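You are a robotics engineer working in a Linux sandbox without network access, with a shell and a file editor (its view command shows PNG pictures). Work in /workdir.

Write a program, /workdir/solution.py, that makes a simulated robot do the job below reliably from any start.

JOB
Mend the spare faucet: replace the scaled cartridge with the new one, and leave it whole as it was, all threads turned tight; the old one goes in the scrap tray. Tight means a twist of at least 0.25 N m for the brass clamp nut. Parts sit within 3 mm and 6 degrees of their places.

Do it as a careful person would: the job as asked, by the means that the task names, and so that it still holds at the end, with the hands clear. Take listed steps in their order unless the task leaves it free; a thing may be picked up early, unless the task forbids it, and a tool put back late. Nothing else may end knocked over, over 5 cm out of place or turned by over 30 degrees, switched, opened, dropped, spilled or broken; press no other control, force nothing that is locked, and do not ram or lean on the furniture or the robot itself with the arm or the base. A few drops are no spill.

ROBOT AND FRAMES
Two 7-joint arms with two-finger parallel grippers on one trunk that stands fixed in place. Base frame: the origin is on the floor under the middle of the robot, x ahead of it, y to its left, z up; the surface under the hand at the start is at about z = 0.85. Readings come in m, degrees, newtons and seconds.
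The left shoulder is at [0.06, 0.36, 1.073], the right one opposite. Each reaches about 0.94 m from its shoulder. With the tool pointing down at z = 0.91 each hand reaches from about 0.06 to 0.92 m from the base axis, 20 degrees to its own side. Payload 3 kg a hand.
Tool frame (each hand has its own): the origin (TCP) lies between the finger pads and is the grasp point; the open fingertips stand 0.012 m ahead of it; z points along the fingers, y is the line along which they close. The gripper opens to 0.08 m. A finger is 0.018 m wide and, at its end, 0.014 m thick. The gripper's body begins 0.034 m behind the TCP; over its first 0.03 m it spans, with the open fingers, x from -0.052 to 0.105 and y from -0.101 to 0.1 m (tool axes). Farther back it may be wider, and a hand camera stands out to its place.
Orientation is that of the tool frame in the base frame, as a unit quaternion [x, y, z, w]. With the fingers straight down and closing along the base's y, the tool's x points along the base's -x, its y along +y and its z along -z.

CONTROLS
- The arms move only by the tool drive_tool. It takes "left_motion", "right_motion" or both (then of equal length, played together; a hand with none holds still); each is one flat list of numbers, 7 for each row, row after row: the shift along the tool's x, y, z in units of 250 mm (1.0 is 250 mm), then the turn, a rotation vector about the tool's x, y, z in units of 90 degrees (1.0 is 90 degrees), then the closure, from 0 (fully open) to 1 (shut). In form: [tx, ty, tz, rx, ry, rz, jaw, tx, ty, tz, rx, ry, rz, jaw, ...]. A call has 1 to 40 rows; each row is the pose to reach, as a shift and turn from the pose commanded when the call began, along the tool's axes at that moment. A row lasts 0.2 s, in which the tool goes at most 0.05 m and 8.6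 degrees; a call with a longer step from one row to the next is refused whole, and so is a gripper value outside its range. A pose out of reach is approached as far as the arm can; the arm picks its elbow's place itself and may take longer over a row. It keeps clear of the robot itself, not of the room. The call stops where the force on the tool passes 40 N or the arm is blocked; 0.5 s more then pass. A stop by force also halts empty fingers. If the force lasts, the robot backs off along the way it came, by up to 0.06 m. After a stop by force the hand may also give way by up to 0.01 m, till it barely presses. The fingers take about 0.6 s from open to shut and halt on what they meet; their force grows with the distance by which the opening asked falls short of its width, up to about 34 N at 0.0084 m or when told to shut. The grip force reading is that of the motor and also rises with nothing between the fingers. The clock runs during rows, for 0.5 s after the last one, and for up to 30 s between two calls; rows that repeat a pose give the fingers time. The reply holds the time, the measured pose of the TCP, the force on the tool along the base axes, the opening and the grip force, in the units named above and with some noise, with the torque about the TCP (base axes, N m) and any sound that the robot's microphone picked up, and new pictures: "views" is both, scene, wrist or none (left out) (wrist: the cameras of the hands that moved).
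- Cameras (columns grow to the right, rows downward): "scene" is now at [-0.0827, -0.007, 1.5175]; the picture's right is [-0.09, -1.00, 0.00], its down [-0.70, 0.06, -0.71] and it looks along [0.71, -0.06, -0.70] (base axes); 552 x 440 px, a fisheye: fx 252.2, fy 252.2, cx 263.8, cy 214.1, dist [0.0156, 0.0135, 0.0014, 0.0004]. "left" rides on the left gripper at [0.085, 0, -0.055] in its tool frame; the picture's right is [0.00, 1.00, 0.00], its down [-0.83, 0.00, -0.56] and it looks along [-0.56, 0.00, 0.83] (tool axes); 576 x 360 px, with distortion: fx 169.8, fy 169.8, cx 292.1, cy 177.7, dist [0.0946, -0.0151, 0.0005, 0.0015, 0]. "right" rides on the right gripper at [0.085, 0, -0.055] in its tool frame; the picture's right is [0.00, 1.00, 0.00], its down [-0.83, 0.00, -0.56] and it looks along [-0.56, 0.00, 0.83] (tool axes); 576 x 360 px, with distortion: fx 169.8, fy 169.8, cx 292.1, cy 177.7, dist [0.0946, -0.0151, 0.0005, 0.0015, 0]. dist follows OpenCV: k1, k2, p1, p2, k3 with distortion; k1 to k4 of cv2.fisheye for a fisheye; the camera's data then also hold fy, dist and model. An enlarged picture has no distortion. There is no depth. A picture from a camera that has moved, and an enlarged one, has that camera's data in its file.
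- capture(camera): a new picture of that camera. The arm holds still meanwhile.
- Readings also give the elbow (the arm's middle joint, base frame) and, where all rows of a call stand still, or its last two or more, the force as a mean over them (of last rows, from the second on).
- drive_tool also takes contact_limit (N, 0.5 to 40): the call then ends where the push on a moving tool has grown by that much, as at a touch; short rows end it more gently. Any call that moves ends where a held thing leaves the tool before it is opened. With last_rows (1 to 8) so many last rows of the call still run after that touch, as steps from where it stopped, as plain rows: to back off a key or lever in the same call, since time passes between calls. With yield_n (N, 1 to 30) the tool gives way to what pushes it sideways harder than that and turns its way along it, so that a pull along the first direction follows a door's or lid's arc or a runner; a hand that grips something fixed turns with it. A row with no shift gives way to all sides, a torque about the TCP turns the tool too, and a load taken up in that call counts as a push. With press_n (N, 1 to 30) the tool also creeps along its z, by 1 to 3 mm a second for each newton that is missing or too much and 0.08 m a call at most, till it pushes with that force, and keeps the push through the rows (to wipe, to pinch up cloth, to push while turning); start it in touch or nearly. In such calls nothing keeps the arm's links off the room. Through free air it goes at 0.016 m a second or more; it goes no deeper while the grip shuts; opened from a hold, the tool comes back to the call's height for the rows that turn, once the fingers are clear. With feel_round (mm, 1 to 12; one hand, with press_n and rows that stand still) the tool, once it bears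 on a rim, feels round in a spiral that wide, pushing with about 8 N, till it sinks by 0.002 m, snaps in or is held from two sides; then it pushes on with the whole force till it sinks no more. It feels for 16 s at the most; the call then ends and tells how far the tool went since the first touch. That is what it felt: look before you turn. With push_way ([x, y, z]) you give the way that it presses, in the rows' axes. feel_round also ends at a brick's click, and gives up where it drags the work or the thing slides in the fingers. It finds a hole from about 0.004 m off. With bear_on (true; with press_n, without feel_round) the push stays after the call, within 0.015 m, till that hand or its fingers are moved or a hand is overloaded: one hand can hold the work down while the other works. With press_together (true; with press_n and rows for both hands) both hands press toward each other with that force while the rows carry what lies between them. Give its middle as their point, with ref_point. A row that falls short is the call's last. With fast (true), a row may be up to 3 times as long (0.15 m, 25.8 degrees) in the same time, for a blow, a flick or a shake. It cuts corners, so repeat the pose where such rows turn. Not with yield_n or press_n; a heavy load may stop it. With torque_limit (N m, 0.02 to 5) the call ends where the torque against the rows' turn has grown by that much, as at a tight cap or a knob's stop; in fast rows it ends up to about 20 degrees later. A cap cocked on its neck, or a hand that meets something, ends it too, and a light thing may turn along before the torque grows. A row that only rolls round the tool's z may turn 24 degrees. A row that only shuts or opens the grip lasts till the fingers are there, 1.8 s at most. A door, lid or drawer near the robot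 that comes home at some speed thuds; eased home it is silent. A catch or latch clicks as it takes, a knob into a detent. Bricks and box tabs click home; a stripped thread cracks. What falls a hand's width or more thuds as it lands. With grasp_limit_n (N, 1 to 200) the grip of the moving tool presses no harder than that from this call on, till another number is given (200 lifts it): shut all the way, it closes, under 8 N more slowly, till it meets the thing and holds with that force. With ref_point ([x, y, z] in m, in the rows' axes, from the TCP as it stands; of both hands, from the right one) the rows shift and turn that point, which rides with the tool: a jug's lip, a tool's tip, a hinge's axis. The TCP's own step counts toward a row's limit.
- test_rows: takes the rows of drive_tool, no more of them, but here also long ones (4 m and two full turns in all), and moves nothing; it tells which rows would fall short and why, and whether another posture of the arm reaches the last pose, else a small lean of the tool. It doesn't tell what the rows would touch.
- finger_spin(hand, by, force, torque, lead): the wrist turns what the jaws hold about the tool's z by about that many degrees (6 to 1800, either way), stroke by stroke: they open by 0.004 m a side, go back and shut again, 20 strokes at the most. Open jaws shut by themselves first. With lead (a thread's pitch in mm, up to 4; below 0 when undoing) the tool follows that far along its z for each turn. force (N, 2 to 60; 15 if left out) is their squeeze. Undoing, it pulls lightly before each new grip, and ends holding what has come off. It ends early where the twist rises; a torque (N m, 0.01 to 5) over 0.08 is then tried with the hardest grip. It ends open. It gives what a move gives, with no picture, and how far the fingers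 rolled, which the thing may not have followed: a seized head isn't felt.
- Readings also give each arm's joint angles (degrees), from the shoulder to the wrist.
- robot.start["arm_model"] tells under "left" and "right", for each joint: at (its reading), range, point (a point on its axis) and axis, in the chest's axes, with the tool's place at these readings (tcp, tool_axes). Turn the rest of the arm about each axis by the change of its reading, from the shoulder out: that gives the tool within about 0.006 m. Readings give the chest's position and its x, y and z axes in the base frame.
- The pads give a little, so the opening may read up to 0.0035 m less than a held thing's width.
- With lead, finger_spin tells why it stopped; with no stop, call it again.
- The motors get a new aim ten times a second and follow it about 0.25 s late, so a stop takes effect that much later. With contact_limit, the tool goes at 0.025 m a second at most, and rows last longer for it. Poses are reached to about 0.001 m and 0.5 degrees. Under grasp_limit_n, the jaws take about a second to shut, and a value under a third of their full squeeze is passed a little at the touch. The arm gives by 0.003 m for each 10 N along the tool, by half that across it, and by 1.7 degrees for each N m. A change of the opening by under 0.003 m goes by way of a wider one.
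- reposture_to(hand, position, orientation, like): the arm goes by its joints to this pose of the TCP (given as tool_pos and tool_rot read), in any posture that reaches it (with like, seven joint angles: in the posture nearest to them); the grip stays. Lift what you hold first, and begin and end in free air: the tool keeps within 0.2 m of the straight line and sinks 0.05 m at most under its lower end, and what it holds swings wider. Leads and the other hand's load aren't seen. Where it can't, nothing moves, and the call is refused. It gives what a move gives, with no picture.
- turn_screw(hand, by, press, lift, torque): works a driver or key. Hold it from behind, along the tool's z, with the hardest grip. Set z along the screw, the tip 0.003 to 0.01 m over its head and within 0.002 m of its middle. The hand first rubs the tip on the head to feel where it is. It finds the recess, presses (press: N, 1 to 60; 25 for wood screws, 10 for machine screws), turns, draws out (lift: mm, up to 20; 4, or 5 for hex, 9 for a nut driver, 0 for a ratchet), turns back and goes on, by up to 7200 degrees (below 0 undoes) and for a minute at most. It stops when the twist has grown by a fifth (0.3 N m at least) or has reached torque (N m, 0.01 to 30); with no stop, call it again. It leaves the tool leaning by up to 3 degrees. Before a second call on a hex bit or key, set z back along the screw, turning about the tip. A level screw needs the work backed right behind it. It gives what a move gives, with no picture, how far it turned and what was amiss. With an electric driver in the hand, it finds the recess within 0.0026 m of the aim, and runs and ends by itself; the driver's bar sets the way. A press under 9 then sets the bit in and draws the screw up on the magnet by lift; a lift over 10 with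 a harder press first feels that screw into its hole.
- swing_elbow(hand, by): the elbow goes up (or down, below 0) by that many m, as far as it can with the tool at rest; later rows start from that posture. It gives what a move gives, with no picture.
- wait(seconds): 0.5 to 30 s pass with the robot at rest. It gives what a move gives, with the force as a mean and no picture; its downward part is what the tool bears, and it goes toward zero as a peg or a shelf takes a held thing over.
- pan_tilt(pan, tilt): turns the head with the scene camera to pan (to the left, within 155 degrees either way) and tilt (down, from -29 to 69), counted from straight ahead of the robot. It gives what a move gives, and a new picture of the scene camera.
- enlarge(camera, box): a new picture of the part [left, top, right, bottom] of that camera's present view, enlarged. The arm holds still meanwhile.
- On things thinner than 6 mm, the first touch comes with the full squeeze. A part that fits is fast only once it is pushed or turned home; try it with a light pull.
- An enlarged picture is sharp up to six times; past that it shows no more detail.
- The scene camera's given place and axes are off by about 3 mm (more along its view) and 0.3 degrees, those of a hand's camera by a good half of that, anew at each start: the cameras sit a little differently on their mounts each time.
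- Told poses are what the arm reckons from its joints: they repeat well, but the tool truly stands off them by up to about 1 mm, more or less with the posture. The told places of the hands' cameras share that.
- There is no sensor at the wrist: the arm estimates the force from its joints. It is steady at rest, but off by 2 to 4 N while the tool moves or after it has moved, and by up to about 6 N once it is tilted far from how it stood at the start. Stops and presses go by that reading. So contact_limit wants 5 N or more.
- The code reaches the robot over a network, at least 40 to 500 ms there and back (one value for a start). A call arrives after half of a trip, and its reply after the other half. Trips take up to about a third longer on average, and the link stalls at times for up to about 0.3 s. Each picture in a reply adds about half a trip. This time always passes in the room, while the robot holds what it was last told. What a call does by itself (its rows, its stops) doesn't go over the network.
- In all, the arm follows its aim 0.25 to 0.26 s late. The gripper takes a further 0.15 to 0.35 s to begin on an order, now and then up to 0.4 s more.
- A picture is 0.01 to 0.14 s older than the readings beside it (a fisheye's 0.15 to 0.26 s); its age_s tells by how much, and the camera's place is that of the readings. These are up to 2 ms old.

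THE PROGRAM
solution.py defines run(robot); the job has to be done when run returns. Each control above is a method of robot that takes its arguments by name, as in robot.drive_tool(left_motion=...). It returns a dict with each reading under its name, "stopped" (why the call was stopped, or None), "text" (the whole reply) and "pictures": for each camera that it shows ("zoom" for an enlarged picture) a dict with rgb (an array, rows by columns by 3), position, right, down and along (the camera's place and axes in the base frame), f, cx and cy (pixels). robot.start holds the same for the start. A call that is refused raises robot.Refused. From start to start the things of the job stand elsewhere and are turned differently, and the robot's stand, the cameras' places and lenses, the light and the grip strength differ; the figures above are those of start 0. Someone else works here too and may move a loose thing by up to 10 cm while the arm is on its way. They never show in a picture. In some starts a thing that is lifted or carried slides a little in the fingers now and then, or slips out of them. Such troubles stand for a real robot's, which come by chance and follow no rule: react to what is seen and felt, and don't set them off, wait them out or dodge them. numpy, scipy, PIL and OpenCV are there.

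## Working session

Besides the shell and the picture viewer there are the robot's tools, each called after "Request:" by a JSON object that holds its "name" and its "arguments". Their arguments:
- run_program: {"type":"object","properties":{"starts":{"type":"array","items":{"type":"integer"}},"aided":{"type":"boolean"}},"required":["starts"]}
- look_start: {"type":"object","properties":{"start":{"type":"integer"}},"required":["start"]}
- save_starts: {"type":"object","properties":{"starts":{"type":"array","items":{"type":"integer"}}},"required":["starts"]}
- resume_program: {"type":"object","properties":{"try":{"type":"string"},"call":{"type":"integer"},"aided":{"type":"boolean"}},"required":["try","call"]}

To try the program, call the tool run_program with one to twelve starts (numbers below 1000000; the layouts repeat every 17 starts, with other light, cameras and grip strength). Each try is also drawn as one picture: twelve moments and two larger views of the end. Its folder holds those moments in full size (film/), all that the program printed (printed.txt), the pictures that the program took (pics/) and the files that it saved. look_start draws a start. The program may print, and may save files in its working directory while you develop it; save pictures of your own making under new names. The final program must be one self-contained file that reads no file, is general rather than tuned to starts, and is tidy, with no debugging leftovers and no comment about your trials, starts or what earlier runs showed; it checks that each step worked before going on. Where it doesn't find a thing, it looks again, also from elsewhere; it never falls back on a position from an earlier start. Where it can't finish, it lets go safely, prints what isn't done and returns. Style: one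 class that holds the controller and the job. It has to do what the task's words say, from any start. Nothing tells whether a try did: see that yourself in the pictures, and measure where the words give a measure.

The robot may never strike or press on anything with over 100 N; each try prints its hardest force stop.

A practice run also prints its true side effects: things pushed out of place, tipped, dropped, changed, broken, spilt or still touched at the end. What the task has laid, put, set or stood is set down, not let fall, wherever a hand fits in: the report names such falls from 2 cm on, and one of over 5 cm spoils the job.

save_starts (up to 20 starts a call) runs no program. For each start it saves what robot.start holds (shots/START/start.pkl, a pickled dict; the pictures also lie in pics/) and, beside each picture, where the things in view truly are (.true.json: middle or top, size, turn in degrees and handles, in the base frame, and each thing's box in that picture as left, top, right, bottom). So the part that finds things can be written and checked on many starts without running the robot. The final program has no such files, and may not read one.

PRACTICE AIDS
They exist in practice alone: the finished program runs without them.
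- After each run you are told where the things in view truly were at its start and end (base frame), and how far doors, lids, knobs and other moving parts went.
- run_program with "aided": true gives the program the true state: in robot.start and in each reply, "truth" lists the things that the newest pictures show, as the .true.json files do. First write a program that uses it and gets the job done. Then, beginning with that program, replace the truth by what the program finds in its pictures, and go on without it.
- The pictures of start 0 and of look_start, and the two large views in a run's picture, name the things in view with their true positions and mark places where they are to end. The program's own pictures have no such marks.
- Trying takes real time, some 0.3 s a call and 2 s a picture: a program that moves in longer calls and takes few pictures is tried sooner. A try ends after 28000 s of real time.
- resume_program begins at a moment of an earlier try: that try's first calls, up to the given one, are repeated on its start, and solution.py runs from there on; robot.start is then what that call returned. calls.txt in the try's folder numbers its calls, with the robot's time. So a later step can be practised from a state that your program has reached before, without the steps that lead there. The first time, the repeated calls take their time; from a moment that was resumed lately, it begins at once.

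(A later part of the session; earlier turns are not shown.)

```bash
cd /workdir; awk '$1>44 && $1<100' runs/015_start12/log.txt | grep ' \. ' | sed -e 's/j \[.*\]//' | cut -c1-150;  awk '$1>530 && $1<555' runs/015_start12/log.txt | grep ' \. ' | sed -e 's/j \[[^]]*\]//' | cut -c1-190
```

```text
  44.1    . 32 drive l 5  [ 568.1  202.8 1085.8] y9.2 t0.1 F [1.2, 0.4, 1.1] Tz -0.02 w 0.08 0.1  
  45.8    . 34 drive l 5  [ 568.3  202.6 1085.7] y-91.5 t0.3 F [2.8, 1.1, -0.4] Tz 0.04 w 0.08 0.1  
  48.3    . 35 drive l 2  [ 568.4  202.6 1047.9] y-91.0 t0.3 F [-0.6, -0.9, 1.0] Tz 0.06 w 0.056 0.1  
  50.9    . 36 drive l 10 {'contact_limit': 8} [ 568.4  202.6 1009.7] y-91.0 t0.3 F [-0.1, 1.4, -0.3] Tz 0.11 w 0.056 0.0  
  51.6    . 37 drive l 1  [ 568.3  202.3 1008.2] y-91.0 t0.3 F [2.6, 0.6, -1.6] Tz 0.09 w 0.056 0.1  
  52.4    . 38 drive l 1  [ 568.   203.3 1007.5] y-91.5 t0.4 F [1.9, -0.6, 0.7] Tz -0.02 w 0.056 0.1  
  53.1    . 39 drive l 1  [ 569.6  202.7 1008.2] y-91.0 t0.4 F [0.6, 0.6, 1.1] Tz 0.0 w 0.056 0.1  
  53.9    . 40 drive l 1  [ 568.1  202.6 1008.1] y-91.0 t0.3 F [0.6, 0.1, -0.5] Tz 0.02 w 0.056 0.1  
  55.2    . 41 drive l 1  [ 568.4  202.8 1008.2] y-91.0 t0.3 F [1.8, -0.4, 1.6] Tz 0.08 w 0.0356 35.3  
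  56.8    . 42 drive l 5 {'contact_limit': 14} [ 568.4  203.  1019.9] y-91.0 t0.3 F [1.4, 1.7, -0.4] Tz 0.03 w 0.0356 34.7   heard: pop
  58.0    . 43 drive l 3  [ 568.1  203.2 1047.6] y-91.0 t0.3 F [0.9, -0.2, -0.6] Tz 0.11 w 0.0356 35.1  
  58.7    . 44 drive l 1  [ 568.1  203.1 1047.4] y-91.0 t0.3 F [1.1, -0.1, 0.8] Tz 0.09 w 0.0356 35.2  
  62.3     . 46 drive l 14  [451.1 304.4 900.2] y-159.7 t1.3 F [1.5, 0.6, -1.1] Tz 0.09 w 0.0356 34.9  
  63.7     . 48 drive l 3  [450.9 303.7 872.6] y-160.2 t1.3 F [0.7, 1.2, -2.9] Tz 0.04 w 0.0356 35.1  
  65.5     . 49 drive l 12 {'contact_limit': 5} [451.1 303.8 866.5] y-160.2 t1.3 F [0.7, 1.8, 1.6] Tz 0.03 w 0.0356 35.6  stopped in row 6 (left hand)
  66.5     . 50 drive l 1  [451.1 303.8 866.5] y-160.2 t1.3 F [0.1, 1.7, 1.8] Tz 0.05 w 0.0536 0.0  
  67.8     . 51 drive l 4  [451.4 302.6 936.5] y-160.2 t1.3 F [1.8, -0.3, 0.3] Tz 0.1 w 0.0536 0.0  
  71.4    . 53 drive l 14  [ 569.4  203.3 1055. ] y-91.1 t0.3 F [2.3, -0.3, -0.7] Tz 0.06 w 0.0796 0.1  
  73.1    . 55 drive l 5  [ 569.3  203.4 1054.9] y9.4 t0.0 F [-1.5, 1.5, 1.3] Tz 0.03 w 0.0796 0.0  
  74.7    . 57 drive l 5  [ 569.6  203.8 1054.8] y-91.3 t0.5 F [-0.1, -0.3, 0.3] Tz 0.08 w 0.0796 0.1  
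  76.9    . 58 drive l 2  [ 568.8  204.4 1018.4] y-90.8 t0.5 F [1.4, -0.4, 0.2] Tz 0.12 w 0.0686 0.0  
  79.5    . 59 drive l 10 {'contact_limit': 8} [569.4 203.7 980.2] y-91.5 t0.4 F [1.6, 0.7, 1.1] Tz 0.11 w 0.0686 0.1  
  80.2    . 60 drive l 1  [569.7 203.5 977.9] y-91.5 t0.4 F [1.6, 2.1, 1.8] Tz 0.05 w 0.0686 0.0  
  81.0    . 61 drive l 1  [568.2 203.5 978.9] y-91.5 t0.4 F [1.9, 1.6, 1.0] Tz 0.0 w 0.0686 0.1  
  81.7    . 62 drive l 1  [568.5 202.4 977.9] y-91.0 t0.4 F [1.1, -0.4, 0.2] Tz 0.06 w 0.0686 0.1  
  82.5    . 63 drive l 1  [569.3 203.7 978.2] y-91.5 t0.4 F [0.6, 0.1, 0.3] Tz 0.07 w 0.0686 0.0  
  84.9    . 64 drive l 1  [568.5 203.5 977.8] y-91.5 t0.4 F [0.9, -1.2, 0.1] Tz 0.07 w 0.0489 35.0  
  87.2    . 65 drive l 5 {'contact_limit': 14} [568.9 203.2 990.7] y-91.5 t0.4 F [1.1, 0.4, -1.0] Tz 0.08 w 0.0489 35.3   heard: pop
  89.0    . 66 drive l 6  [ 568.7  203.4 1053. ] y-91.5 t0.4 F [0.8, 0.8, -0.7] Tz 0.15 w 0.0489 34.7  
  89.7    . 67 drive l 1  [ 568.6  203.4 1052.8] y-91.5 t0.4 F [1.8, 0.6, 0.0] Tz 0.21 w 0.0489 35.0  
  92.7     . 69 drive l 11  [560.5 352.6 905.8] y-100.1 t0.5 F [1.2, 0.3, -0.3] Tz 0.09 w 0.0489 34.6  
  94.1     . 71 drive l 3  [561.6 352.6 877.8] y-100.1 t0.7 F [2.2, 0.1, 1.0] Tz 0.06 w 0.0489 35.0  
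  96.0     . 72 drive l 12 {'contact_limit': 5} [561.5 352.7 871. ] y-100.1 t0.7 F [-0.1, 0.6, 1.0] Tz 0.2 w 0.0489 34.9  stopped in row 7 (left hand)
  97.2     . 73 drive l 1  [561.5 352.6 871. ] y-100.1 t0.7 F [-0.4, 0.2, 1.3] Tz 0.21 w 0.067 0.0  
  98.6     . 74 drive l 4  [561.3 352.4 940.7] y-100.1 t0.7 F [1.3, 0.4, 0.9] Tz 0.11 w 0.067 0.0  
 530.1    . 406 drive l 4  [560.6 353.4 901.8] y-45.0 t0.4 F [0.4, 0.8, -1.5] Tz 0.07 w 0.0488 35.2  
 532.8    . 408 drive l 10  [ 569.2  204.2 1058.7] y-92.8 t0.3 F [0.9, 1.5, 0.8] Tz 0.07 w 0.0488 34.6  
 534.6    . 411 drive l 4  [ 568.8  204.5 1013. ] y-92.6 t0.1 F [0.1, 1.9, -0.1] Tz 0.12 w 0.0488 35.5  
 535.4    . 412 drive l 1  [ 568.8  204.4 1011.7] y-92.6 t0.6 F [1.0, 1.2, -0.2] Tz 0.12 w 0.0488 35.3  
 536.1    . 413 drive l 1  [ 569.5  204.5 1012.7] y-92.6 t0.3 F [0.4, 0.1, 0.8] Tz 0.09 w 0.0488 35.2  
 536.9    . 414 drive l 1  [ 569.1  204.1 1012.8] y-92.3 t0.5 F [0.7, 0.4, 0.2] Tz 0.13 w 0.0488 35.6  
 538.6    . 415 drive l 20 {'contact_limit': 6} [ 569.   204.1 1007.7] y-92.3 t0.5 F [0.6, -0.5, -0.4] Tz 0.13 w 0.0488 34.9  stopped in row 6 (left hand): the force on the tool changed by a
 540.1    . 416 drive l 5  [ 569.2  204.2 1058. ] y-92.3 t0.5 F [0.3, -1.4, -0.5] Tz 0.12 w 0.0488 35.2  
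 541.3    . 417 drive l 3  [ 569.   204.1 1058.5] y-92.3 t0.5 F [1.0, -1.0, -2.3] Tz 0.04 w 0.0488 34.7  
 543.0    . 420 drive l 4  [ 569.5  204.3 1012.3] y-92.3 t0.5 F [1.2, 1.1, -0.6] Tz 0.17 w 0.0488 34.5  
 543.8    . 421 drive l 1  [ 569.2  204.3 1012.5] y-92.3 t0.5 F [0.3, 2.3, -0.6] Tz 0.17 w 0.0488 35.2  
 545.5    . 422 drive l 19 {'contact_limit': 6} [ 569.1  204.1 1007.9] y-92.3 t0.5 F [0.6, 0.5, -0.3] Tz 0.01 w 0.0488 34.7  stopped in row 6 (left hand): the force on the tool changed by as
 550.0    . 423 drive l 1 {'press_n': 10, 'feel_round': 3} [568.1 204.6 978.1] y-92.3 t0.6 F [1.0, 1.3, 0.4] Tz 0.15 w 0.0488 35.0  stopped in row 1 (left hand): it sank and bears again, or 
 551.4    . 424 drive l 4 {'contact_limit': 14} [568.1 204.6 978.1] y-92.3 t0.6 F [-1.3, 0.5, 8.6] Tz 0.13 w 0.0488 35.1  
 552.1    . 425 drive l 1  [568.1 204.6 978.1] y-92.3 t0.6 F [1.8, -0.8, 0.4] Tz 0.13 w 0.0488 34.3  
 553.1    . 426 drive l 1  [568.1 204.6 978. ] y-92.3 t0.6 F [1.0, -0.3, 0.3] Tz 0.19 w 0.0667 0.1  
 554.5   . 427 drive l 4  [ 567.6  205.3 1047.5] y-92.3 t0.6 F [0.5, 0.7, -0.9] Tz 0.04 w 0.0667 0.1  
```

```bash
cd /workdir; grep -vE '^ *[0-9.]+ ' runs/015_start1/log.txt; awk '/> put_on lever/{p=1} p{print}' runs/015_start1/log.txt | sed -e 's/j \[[^]]*\]//' -e 's/cpu [0-9.]*//' | cut -c1-185 | head -120
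```

```text
the clamp nut does not get tight; taking the step up again
the fingers did not close on the lever; taking the step up again
the left hand fell short of its aim; taking the step up again
the lever slipped out of the fingers
the fingers did not close on the lever; taking the step up again
the fingers did not close on the lever; taking the step up again
the fingers did not close on the lever; taking the step up again
the fingers did not close on the lever; taking the step up again
the fingers did not close on the lever; taking the step up again
the fingers did not close on the lever; taking the step up again
Stopped: too many attempts. Not done: fit the lever
 738.0  > put_on lever
 738.0   < is_home lever False     TRUE [615. -13. 866.] tilt 0 yaw -100.0 z [0.85, 0.883]
 738.0   > pick lever (left, right)
 738.0    < plan_grasp lever (left, [619.7  17.3 865.8] lean 180.0@0 x@79.7, 0.0577)     TRUE [615. -13. 866.] tilt 0 yaw -100.0 z [0.85, 0.883]
 741.8    . 451 drive l 9  [618.8  17.1 938.3] y-100.1 t0.5 F [-0.9, 0.2, -0.5] Tz -0.09 w 0.058 0.0  
 741.8     fit#70 v[61] 0.80 [619.8  17.1 850.3] lean 0.8@89 x@-100.5
 741.8    < confirm lever True     TRUE [615. -13. 866.] tilt 0 yaw -100.0 z [0.85, 0.883]
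 743.8    . 453 drive l 2  [619.5  16.6 908.1] y-100.6 t0.5 F [-0.9, 1.0, 0.8] Tz -0.23 w 0.058 0.0  
 746.6    . 454 drive l 10 {'contact_limit': 8} [619.5  17.1 870.3] y-100.7 t0.5 F [-2.0, 0.7, 0.3] Tz -0.02 w 0.058 0.1  
 747.7    . 455 drive l 1  [619.6  17.1 868. ] y-100.7 t0.5 F [-1.5, 0.6, 0.1] Tz 0.0 w 0.058 0.1  
 748.8    . 456 drive l 1  [619.5  17.3 866.3] y-100.1 t0.0 F [-0.9, 1.2, 0.8] Tz -0.1 w 0.058 0.0  
 749.8    . 457 drive l 1  [619.6  17.3 865.2] y-100.7 t0.0 F [-0.3, 0.7, 0.8] Tz -0.11 w 0.058 0.2  
 750.9    . 458 drive l 1  [619.9  16.8 865.6] y-100.7 t0.2 F [-1.6, 0.9, -0.7] Tz -0.1 w 0.058 0.1  
 752.5    . 459 drive l 1  [620.2  16.9 865.8] y-100.7 t0.0 F [-1.0, 0.6, -0.4] Tz -0.11 w 0.0 20.7  
 754.2    . 460 drive l 1  [620.2  16.9 865.8] y-100.7 t0.0 F [-0.8, 0.3, 0.0] Tz -0.18 w 0.0554 0.1  
the fingers did not close on the lever; taking the step up again
 754.2  > free_hands
 756.2   . 461 drive l 6  [619.4  16.8 936.1] y-100.7 t0.0 F [-0.8, 0.9, -0.1] Tz -0.13 w 0.0554 0.0  
 756.2  < free_hands    
 756.2  > put_on lever
 756.2   > inspect lever
 758.7    . 462 drive l 8  [ 735.8  132.6 1085.2] y-72.3 t0.2 F [-0.9, 0.1, 0.1] Tz -0.07 w 0.08 0.1  
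 761.2    . 464 drive l 5  [ 736.3  132.6 1085.3] y28.0 t0.2 F [-1.7, 0.3, 0.0] Tz -0.11 w 0.08 0.1  
 763.6    . 466 drive l 5  [ 736.6  132.5 1085.8] y-72.5 t0.0 F [-0.9, -0.3, -1.0] Tz -0.13 w 0.08 0.1  
 763.6    fit#71 v[62, 63] 0.83 [736.2 132.7 850. ] lean 0.0@0 x@-72.4
 763.6    fit#72 v[62, 63] 0.45 [736.2 132.7 850. ] lean 0.0@0 x@-72.4
 763.6    fit#73 v[62, 63] 0.13 [732.6 131.3 995.6] lean 0.2@-96 x@-73.2
 763.6   < inspect lever      TRUE [504. -55. 863.] tilt 176 yaw -119.0 z [0.843, 0.883]
 763.6   < is_home lever False     TRUE [504. -55. 863.] tilt 176 yaw -119.0 z [0.843, 0.883]
 763.6   > find lever
 768.1     . 467 drive l 13  [ 550.1   79.4 1200.4] y0.2 t14.9 F [-0.5, -0.3, 0.6] Tz -0.08 w 0.08 0.1  
 769.4    < suspects lever ([516. -28. 850.], [484. -68. 850.], [916.  68. 850.], [892. 112. 850.])     TRUE [504. -55. 863.] tilt 176 yaw -119.0 z [0.843, 0.883]
 769.4    > examine lever [516. -28. 850.]
 773.5     . 471 drive l 9  [502.8 -29.2 957.1] y-0.1 t0.3 F [-0.9, 0.5, -0.8] Tz -0.11 w 0.08 0.0  
 773.5     fit#74 v[66] 0.77 [520.5 -27.4 876.4] lean 174.6@-142 x@-117.8
 778.7     . 473 drive l 10  [509.3 -40.  957. ] y59.9 t0.2 F [-0.5, 0.4, 0.5] Tz -0.1 w 0.08 0.1  
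 778.7     fit#75 v[66, 67] 0.82 [520.  -27.3 876.8] lean 175.1@-124 x@-118.7
 778.7    < examine lever True     TRUE [504. -55. 863.] tilt 176 yaw -119.0 z [0.843, 0.883]
 778.7   < find lever      TRUE [504. -55. 863.] tilt 176 yaw -119.0 z [0.843, 0.883]
 778.7   > pick lever (left, right)
 778.7    < plan_grasp lever (left, [519.4 -28.2 866.2] lean 130.0@61 x@61.3, 0.0577)     TRUE [504. -55. 863.] tilt 176 yaw -119.0 z [0.843, 0.883]
 787.3    . 475 drive l 34  [494.  -75.9 910.7] y-118.7 t50.2 F [-0.3, 0.1, -0.8] Tz -0.3 w 0.058 0.0  
 787.3     fit#76 v[68] 0.88 [519.3 -28.1 876.8] lean 175.4@-121 x@-119.1
 787.3    < confirm lever True     TRUE [504. -55. 863.] tilt 176 yaw -119.0 z [0.843, 0.883]
 789.2    . 477 drive l 2  [503.8 -56.2 891.4] y-119.3 t49.9 F [-0.4, -0.3, 0.4] Tz -0.27 w 0.058 0.0  
 792.1    . 478 drive l 10 {'contact_limit': 8} [517.4 -33.4 869.1] y-119.4 t49.2 F [-0.2, -3.3, 3.3] Tz -0.09 w 0.058 0.1  
 793.1    . 479 drive l 1  [517.4 -32.4 868.9] y-119.3 t49.0 F [0.1, -4.9, 5.9] Tz -0.06 w 0.058 0.1  
 794.2    . 480 drive l 1  [518.3 -31.4 869.2] y-119.1 t49.2 F [-3.1, -5.7, 12.4] Tz -0.17 w 0.058 0.0  
 795.3    . 481 drive l 1  [518.6 -30.9 869.2] y-119.1 t49.2 F [-3.7, -7.6, 16.7] Tz -0.24 w 0.058 0.1  
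 796.4    . 482 drive l 1  [519.1 -31.1 869.2] y-119.2 t49.2 F [-3.1, -9.6, 23.5] Tz -0.18 w 0.058 0.1  
 798.4    . 483 drive l 1  [518.8 -30.6 869.3] y-118.9 t49.4 F [-3.7, -9.8, 23.9] Tz 0.07 w 0.0354 27.7  
 800.0    . 484 drive l 4  [520.5 -22.2 886.8] y-118.9 t52.5 F [-0.3, -1.4, -1.9] Tz -0.21 w 0.0354 27.8  
the left hand fell short of its aim; taking the step up again
 800.0  > free_hands
 802.1   . 485 drive l 6  [493.4 -71.1 929.8] y-118.9 t52.7 F [0.7, 1.8, -3.5] Tz -0.29 w 0.0354 27.6  
 802.1   > set_down left
 802.1    < plan_set_down ([620.  16. 850.], 60, 100)   
 802.1    > lower left [620.  16. 850.] 60 100
 807.6     . 486 drive l 32  [ 587.    -9.1 1011. ] y15.8 t32.5 F [0.7, 0.3, -0.6] Tz -0.11 w 0.0 21.0  stopped in row 24 (left hand): the held thing left the tool; the commanded pose i
the lever slipped out of the fingers
 807.6  > free_hands
 809.7   . 487 drive l 6  [ 568.1  -42.3 1070.5] y15.7 t32.5 F [-0.2, 1.0, -0.2] Tz -0.31 w 0.0 21.2  
 809.7  < free_hands    
 809.7  > put_on lever
 809.7   > inspect lever
 814.8    . 488 drive l 17  [ 736.2  131.9 1086.3] y-72.5 t0.0 F [-1.8, -0.8, -0.7] Tz -0.05 w 0.0795 0.0  
 817.2    . 490 drive l 5  [ 736.3  131.5 1086. ] y28.0 t0.2 F [-0.6, 0.6, 0.4] Tz -0.15 w 0.0795 0.0  
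 819.6    . 492 drive l 5  [ 736.7  131.7 1086.6] y-72.9 t0.4 F [-1.5, 0.6, 0.1] Tz -0.03 w 0.0795 0.1  
 819.6    fit#77 v[69, 70] 0.83 [736.1 132.6 850. ] lean 0.0@0 x@-72.5
 819.6    fit#78 v[69, 70] 0.43 [736.1 132.5 850. ] lean 0.0@0 x@-72.4
 819.6    fit#79 v[69, 70] 0.13 [731.7 131.2 997.4] lean 1.3@159 x@-71.9
 819.6   < inspect lever      TRUE [627. -26. 864.] tilt 90 yaw 139.0 z [0.841, 0.888]
 819.6   < is_home lever False     TRUE [627. -26. 864.] tilt 90 yaw 139.0 z [0.841, 0.888]
 819.6   > find lever
 824.2     . 493 drive l 13  [ 549.4   78.7 1200.7] y-0.2 t14.9 F [-2.0, 2.0, 0.4] Tz -0.07 w 0.0795 0.1  
 825.5    < suspects lever ([632. -36. 850.], [524. -12. 850.], [600.   4. 850.], [916.  68. 850.])     TRUE [627. -26. 864.] tilt 90 yaw 139.0 z [0.841, 0.888]
 825.5    > examine lever [632. -36. 850.]
 829.7     . 497 drive l 9  [617.9 -37.2 956.9] y-0.2 t0.4 F [-0.5, 1.0, 0.5] Tz -0.12 w 0.0795 0.0  
 829.7     fit#80 v[73] 0.61 [639.9 -58.9 867.8] lean 90.8@52 x@141.7
 835.0     . 499 drive l 10  [625.3 -48.6 957.6] y59.7 t0.3 F [-2.5, 0.7, 0.9] Tz -0.23 w 0.0795 0.0  
 835.0     fit#81 v[73, 74] 0.73 [640.1 -58.8 867.6] lean 90.4@49 x@139.2
 835.0    < examine lever True     TRUE [627. -26. 864.] tilt 90 yaw 139.0 z [0.841, 0.888]
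 835.0   < find lever      TRUE [627. -26. 864.] tilt 90 yaw 139.0 z [0.841, 0.888]
 835.0   > pick lever (left, right)
 835.0    < plan_grasp lever (left, [648.6 -49.  867.5] lean 165.0@139 x@-40.8, 0.0577)     TRUE [627. -26. 864.] tilt 90 yaw 139.0 z [0.841, 0.888]
 844.7    . 501 drive l 38  [662.  -61.5 935.4] y139.1 t15.0 F [-1.1, -0.2, 0.4] Tz -0.11 w 0.0577 0.1  
 844.7     fit#82 v[75] 0.68 [639.8 -58.9 867.6] lean 90.4@49 x@138.9
 844.7    < confirm lever True     TRUE [627. -26. 864.] tilt 90 yaw 139.0 z [0.841, 0.888]
 846.7    . 503 drive l 2  [655.6 -57.5 906.6] y138.8 t15.0 F [-0.4, -0.2, 0.3] Tz -0.13 w 0.0577 0.0  
 849.5    . 504 drive l 10 {'contact_limit': 8} [648.2 -49.9 869.7] y138.8 t15.0 F [-0.6, 1.1, 1.8] Tz 0.02 w 0.0577 0.0  
 850.6    . 505 drive l 1  [647.9 -49.1 867.8] y138.8 t15.0 F [-2.0, 0.1, 1.0] Tz -0.18 w 0.0577 0.1  
 851.7    . 506 drive l 1  [647.9 -49.2 867.9] y138.8 t15.0 F [-1.4, -0.1, 1.1] Tz -0.21 w 0.0577 0.0  
 852.7    . 507 drive l 1  [649.1 -49.1 866.7] y138.8 t15.0 F [-1.0, -0.4, -0.2] Tz -0.12 w 0.0577 0.0  
 853.8    . 508 drive l 1  [648.1 -49.1 867.9] y139.3 t15.1 F [-0.6, -0.1, -0.8] Tz -0.12 w 0.0577 0.0  
 855.8    . 509 drive l 1  [648.  -49.1 867.7] y139.3 t15.1 F [-0.7, 0.1, -0.4] Tz -0.13 w 0.0258 27.5  
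 857.3    . 510 drive l 1  [648.  -49.1 867.7] y139.3 t15.1 F [-0.6, 0.1, -0.2] Tz -0.11 w 0.056 0.0  
the fingers did not close on the lever; taking the step up again
 857.3  > free_hands
 859.3   . 511 drive l 6  [662.2 -61.9 935.1] y139.1 t14.9 F [-2.0, 0.6, -0.6] Tz -0.14 w 0.056 0.0  
 859.3  < free_hands    
 859.3  > put_on lever
 859.3   > inspect lever
 864.6    . 512 drive l 22  [ 734.9  132.7 1086.4] y-72.0 t0.1 F [-1.7, 0.7, -0.8] Tz -0.26 w 0.08 0.1  
 867.0    . 514 drive l 5  [ 734.9  132.  1086.2] y28.2 t0.0 F [-1.3, 0.6, 0.3] Tz -0.4 w 0.08 0.1  
 869.4    . 516 drive l 5  [ 734.9  131.4 1085.8] y-72.8 t0.2 F [-0.7, 0.0, 0.9] Tz -0.09 w 0.08 0.0  
 869.4    fit#83 v[76, 77] 0.80 [735.9 132.6 850. ] lean 0.0@0 x@-72.3
 869.4    fit#84 v[76, 77] 0.43 [735.9 132.7 850. ] lean 0.0@0 x@-72.3
 869.4    fit#85 v[76, 77] 0.14 [733.8 133.5 992.5] lean 0.7@-107 x@-73.0
 869.4   < inspect lever      TRUE [627. -26. 864.] tilt 90 yaw 139.0 z [0.841, 0.888]
 869.4   < is_home lever False     TRUE [627. -26. 864.] tilt 90 yaw 139.0 z [0.841, 0.888]
 869.4   > find lever
 873.9     . 517 drive l 13  [ 548.7   78.  1201. ] y0.5 t14.8 F [-0.3, 0.5, 0.8] Tz -0.08 w 0.08 0.1  
 875.2    < suspects lever ([632. -36. 850.], [524. -12. 850.], [596.   0. 850.], [916.  68. 850.])     TRUE [627. -26. 864.] tilt 90 yaw 139.0 z [0.841, 0.888]
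 875.2    > examine lever [632. -36. 850.]
 879.4     . 521 drive l 9  [618.2 -37.  957.4] y0.3 t0.4 F [-1.0, 0.3, 0.7] Tz -0.15 w 0.08 0.1  
 879.4     fit#86 v[80] 0.68 [638.3 -59.  868.9] lean 92.0@48 x@138.4
 884.7     . 523 drive l 10  [625.1 -48.8 957. ] y60.4 t0.3 F [-2.0, 1.0, 0.2] Tz -0.25 w 0.08 0.0  
 884.7     fit#87 v[80, 81] 0.78 [639.7 -59.  867.6] lean 91.3@49 x@138.8
 884.7    < examine lever True     TRUE [627. -26. 864.] tilt 90 yaw 139.0 z [0.841, 0.888]
 884.7   < find lever      TRUE [627. -26. 864.] tilt 90 yaw 139.0 z [0.841, 0.888]
```

```bash
cd /workdir; grep -E ' \. (45[1-9]|46[01]) ' runs/015_start1/log.txt | sed -e 's/j \[[^]]*\]//' | cut -c1-220; ls runs/015_start1 runs/015_start1/film; grep -E '^ *(45[0-9]|46[0-2])\b' runs/015_start1/calls.txt | cut -c1-200; grep -h heard runs/015_start*/log.txt | sed -e 's/.*heard/heard/' | sort | uniq -c; tail -5 runs/015_start1/printed.txt | cut -c1-300
```

```text
 741.8    . 451 drive l 9  [618.8  17.1 938.3] y-100.1 t0.5 F [-0.9, 0.2, -0.5] Tz -0.09 w 0.058 0.0  
 743.8    . 453 drive l 2  [619.5  16.6 908.1] y-100.6 t0.5 F [-0.9, 1.0, 0.8] Tz -0.23 w 0.058 0.0  
 746.6    . 454 drive l 10 {'contact_limit': 8} [619.5  17.1 870.3] y-100.7 t0.5 F [-2.0, 0.7, 0.3] Tz -0.02 w 0.058 0.1  
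 747.7    . 455 drive l 1  [619.6  17.1 868. ] y-100.7 t0.5 F [-1.5, 0.6, 0.1] Tz 0.0 w 0.058 0.1  
 748.8    . 456 drive l 1  [619.5  17.3 866.3] y-100.1 t0.0 F [-0.9, 1.2, 0.8] Tz -0.1 w 0.058 0.0  
 749.8    . 457 drive l 1  [619.6  17.3 865.2] y-100.7 t0.0 F [-0.3, 0.7, 0.8] Tz -0.11 w 0.058 0.2  
 750.9    . 458 drive l 1  [619.9  16.8 865.6] y-100.7 t0.2 F [-1.6, 0.9, -0.7] Tz -0.1 w 0.058 0.1  
 752.5    . 459 drive l 1  [620.2  16.9 865.8] y-100.7 t0.0 F [-1.0, 0.6, -0.4] Tz -0.11 w 0.0 20.7  
 754.2    . 460 drive l 1  [620.2  16.9 865.8] y-100.7 t0.0 F [-0.8, 0.3, 0.0] Tz -0.18 w 0.0554 0.1  
 756.2   . 461 drive l 6  [619.4  16.8 936.1] y-100.7 t0.0 F [-0.8, 0.9, -0.1] Tz -0.13 w 0.0554 0.0  
runs/015_start1:
calls.txt
film
film.png
log.txt
pics
printed.txt
rec.pkl
solution.py

runs/015_start1/film:
00_0s.png
01_46s.png
02_93s.png
03_133s.png
04_210s.png
05_322s.png
06_498s.png
07_649s.png
08_769s.png
09_869s.png
10_981s.png
11_1131s.png
450 738.0 s drive_tool
451 741.8 s drive_tool
452 742.2 s enlarge
453 743.8 s drive_tool
454 746.6 s drive_tool
455 747.7 s drive_tool
456 748.8 s drive_tool
457 749.8 s drive_tool
458 750.9 s drive_tool
459 752.5 s drive_tool
460 754.2 s drive_tool
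461 756.2 s drive_tool
462 758.7 s drive_tool
      8 heard: pop
      7 heard: snap
      1 heard: thud
the fingers did not close on the lever; taking the step up again
the fingers did not close on the lever; taking the step up again
the fingers did not close on the lever; taking the step up again
the fingers did not close on the lever; taking the step up again
Stopped: too many attempts. Not done: fit the lever
```

View /workdir/runs/015_start1/film.png

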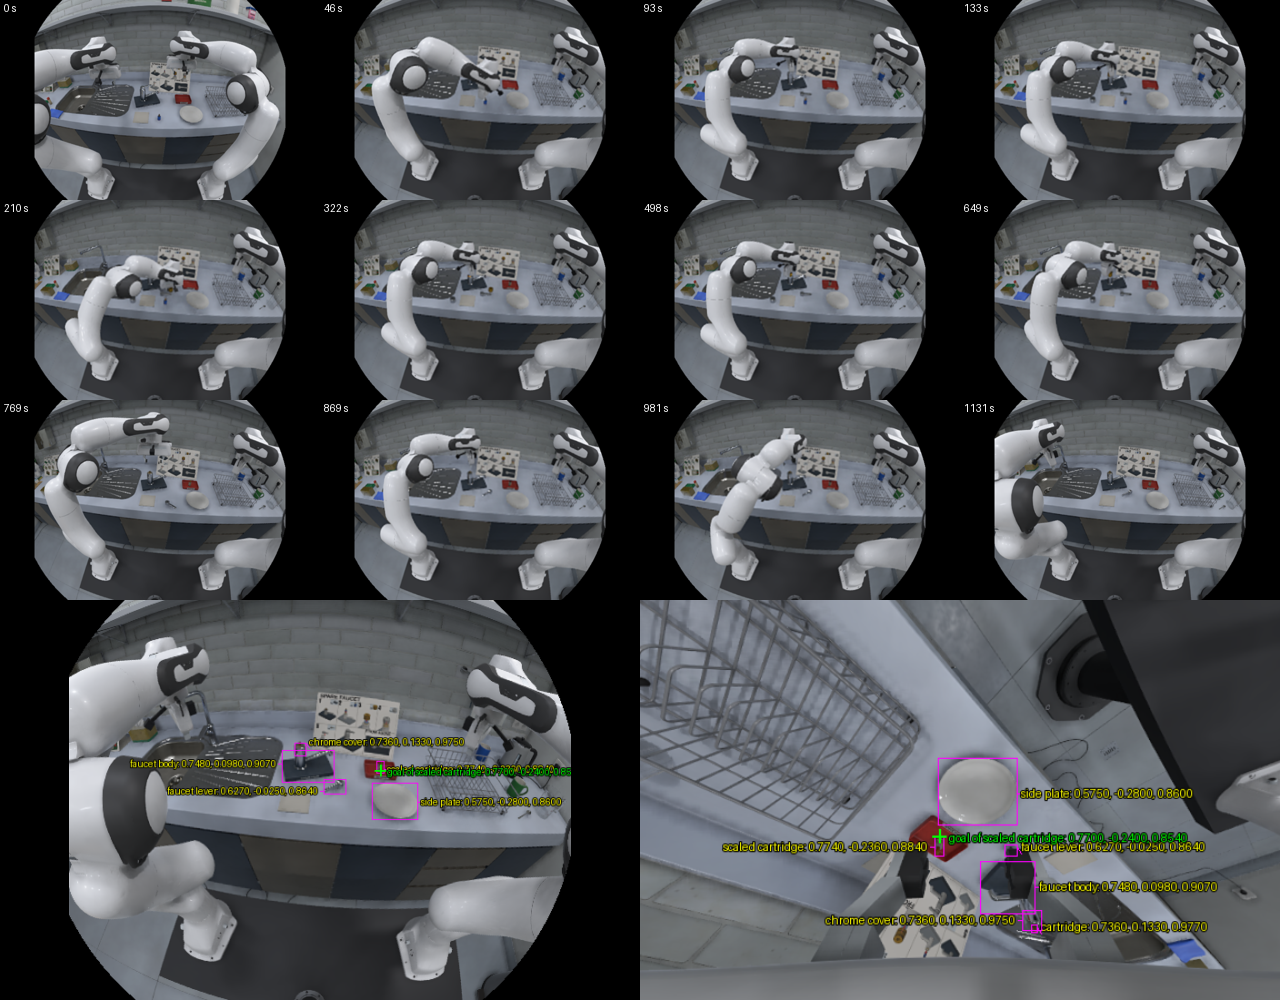

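```bash
cd /workdir
awk '$1>940 && $1<1010' runs/015_start1/log.txt | grep ' \. ' | sed -e 's/F \[[^]]*\] Tz [^ ]* w [^ ]* [^ ]*//' | cut -c1-150 | awk 'NR%2==0' | head -24; for s in 1 7 9; do echo == $s; awk '/> scrap/{p=1} /> put_on new/{p=0} p{print}' runs/015_start$s/log.txt | grep -E 'fit#|confirm|in_hand|plan_' | sed -e 's/cpu [0-9.]*//' | cut -c1-150 | tail -n +4; done
```

```text
 950.4    . 551 drive l 38  [663.3 -60.1 936.4] y138.3 t14.7  j [14, 68, 55, 45, -48, 98, -172] 
 955.2    . 554 drive l 10 {'contact_limit': 8} [651.1 -49.3 870.5] y138.0 t15.0  j [7, 70, 57, 58, -51, 90, -168] 
 957.4    . 556 drive l 1  [649.1 -49.3 868. ] y137.9 t15.0  j [6, 69, 57, 59, -51, 90, -168] 
 959.5    . 558 drive l 1  [648.2 -49.4 868.1] y137.9 t15.0  j [6, 70, 58, 60, -51, 90, -168] 
 963.3    . 560 drive l 1  [648.2 -49.3 867.9] y137.9 t15.0  j [6, 70, 58, 60, -51, 90, -168] 
 971.5   . 562 drive l 26  [ 449.   450.9 1218.2] y-44.7 t0.6  j [-132, 44, 137, 124, -28, 92, -31] 
 978.0    . 564 drive l 14  [ 736.9  133.4 1084.7] y-72.0 t0.1  j [-133, -38, 137, 72, 25, 80, -66] 
 982.9    . 568 drive l 5  [ 736.1  134.4 1085.3] y-72.8 t0.1  j [-132, -38, 137, 72, 25, 80, -67] 
 993.6     . 573 drive l 9  [620.2 -34.6 956. ] y0.1 t0.2  j [-107, -41, 132, 91, 33, 63, 17] 
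1008.7    . 577 drive l 38  [662.7 -60.  935.1] y138.2 t14.9  j [-128, -62, 143, 47, 28, 93, -196] 
== 1
 237.3     fit#36 v[30] 0.76 [ 737.4  129.9 1031.2] lean 0.6@-65 x@-72.2
 237.3    < in_hand  [-3.2  0.  33.2] lean 0.9@8 x@0.4  
 237.3   < plan_set_down    
 237.3    < plan_set_down ([548. -92. 850.], -80, 0)   
 241.1      fit#37 v[31] 0.80 [546.1 -91.  885.1] lean 0.8@56 x@-79.9
 241.1     < in_hand  [-3.4 -0.  33.2] lean 1.2@10 x@0.4  
 248.7      fit#38 v[32] 0.78 [547.3 -88.7 849.9] lean 0.9@157 x@-80.0
 248.7     < confirm scaled cartridge True     TRUE [547. -88. 880.] tilt 0 yaw -70.0 z [0.85, 0.91]
 248.7    < plan_grasp scaled cartridge (right, [547.2 -88.7 882.4] lean 180.0@0 x@-105.0, 0.0468)     TRUE [547. -88. 880.] tilt 0 yaw -70.0 z [0.85,
 258.6     fit#39 v[33] 0.83 [547.  -87.5 849.4] lean 0.9@-150 x@-80.0
 258.6    < confirm scaled cartridge True     TRUE [547. -88. 880.] tilt 0 yaw -70.0 z [0.85, 0.91]
 271.2     fit#40 v[34] 0.69 [544.8 -90.2 880.8] lean 2.7@71 x@-80.0
 271.2    < in_hand  [ 3.   1.8 31.2] lean 2.5@-3 x@-155.3  
 271.2   < plan_set_down ([ 760. -238.  854.], 40, 0)   
 274.7   < plan_set_down ([ 770. -238.  854.], 40, 0)   
 277.1     fit#41 v[36] 0.71 [ 769.6 -238.8  890. ] lean 1.9@89 x@-115.0
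 277.1    < in_hand  [ 4.5  1.9 30.5] lean 3.2@-4 x@-155.3  
 284.6     fit#42 v[37] 0.75 [ 773.7 -236.4  854.5] lean 1.3@137 x@-108.9
 284.6    < confirm scaled cartridge True     TRUE [ 774. -236.  884.] tilt 0 yaw -105.0 z [0.854, 0.914]
== 7
 199.2     fit#36 v[30] 0.79 [ 632.8  167.7 1030.6] lean 1.1@-85 x@-107.0
 199.2    < in_hand  [-1.7 -0.3 33.9] lean 0.6@11 x@-0.3  
 199.2   < plan_set_down ([ 657. -117.  854.], -140, 0)   
 202.5   < plan_set_down ([ 655. -115.  854.], -140, 0)   
 204.5     fit#37 v[32] 0.75 [ 655.6 -115.3  887.7] lean 0.3@-77 x@-140.2
 204.5    < in_hand  [-1.7 -0.2 33.9] lean 0.3@4 x@-0.3  
 210.7     fit#38 v[33] 0.81 [ 656.7 -113.8  853. ] lean 0.0@-71 x@-146.2
 210.7    < confirm scaled cartridge True     TRUE [ 658. -113.  884.] tilt 0 yaw -140.0 z [0.854, 0.914]
== 9
 233.9     fit#36 v[30] 0.73 [ 607.8   80.3 1030.7] lean 0.5@-119 x@-115.7
 233.9    < in_hand  [-1.2 -0.  33.3] lean 0.2@11 x@-0.2  
 233.9   < plan_set_down ([ 620. -167.  854.], -100, 0)   
 237.2   < plan_set_down ([ 618. -165.  854.], -100, 0)   
 239.8     fit#37 v[32] 0.73 [ 618.1 -165.6  888.1] lean 0.0@37 x@-100.2
 239.8    < in_hand  [-1.4 -0.2 33.2] lean 0.0@38 x@-0.2  
 247.2     fit#38 v[33] 0.67 [ 618.2 -164.1  853.9] lean 0.0@13 x@-94.2
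 247.2    < confirm scaled cartridge True     TRUE [ 619. -163.  884.] tilt 0 yaw -100.0 z [0.854, 0.914]
```

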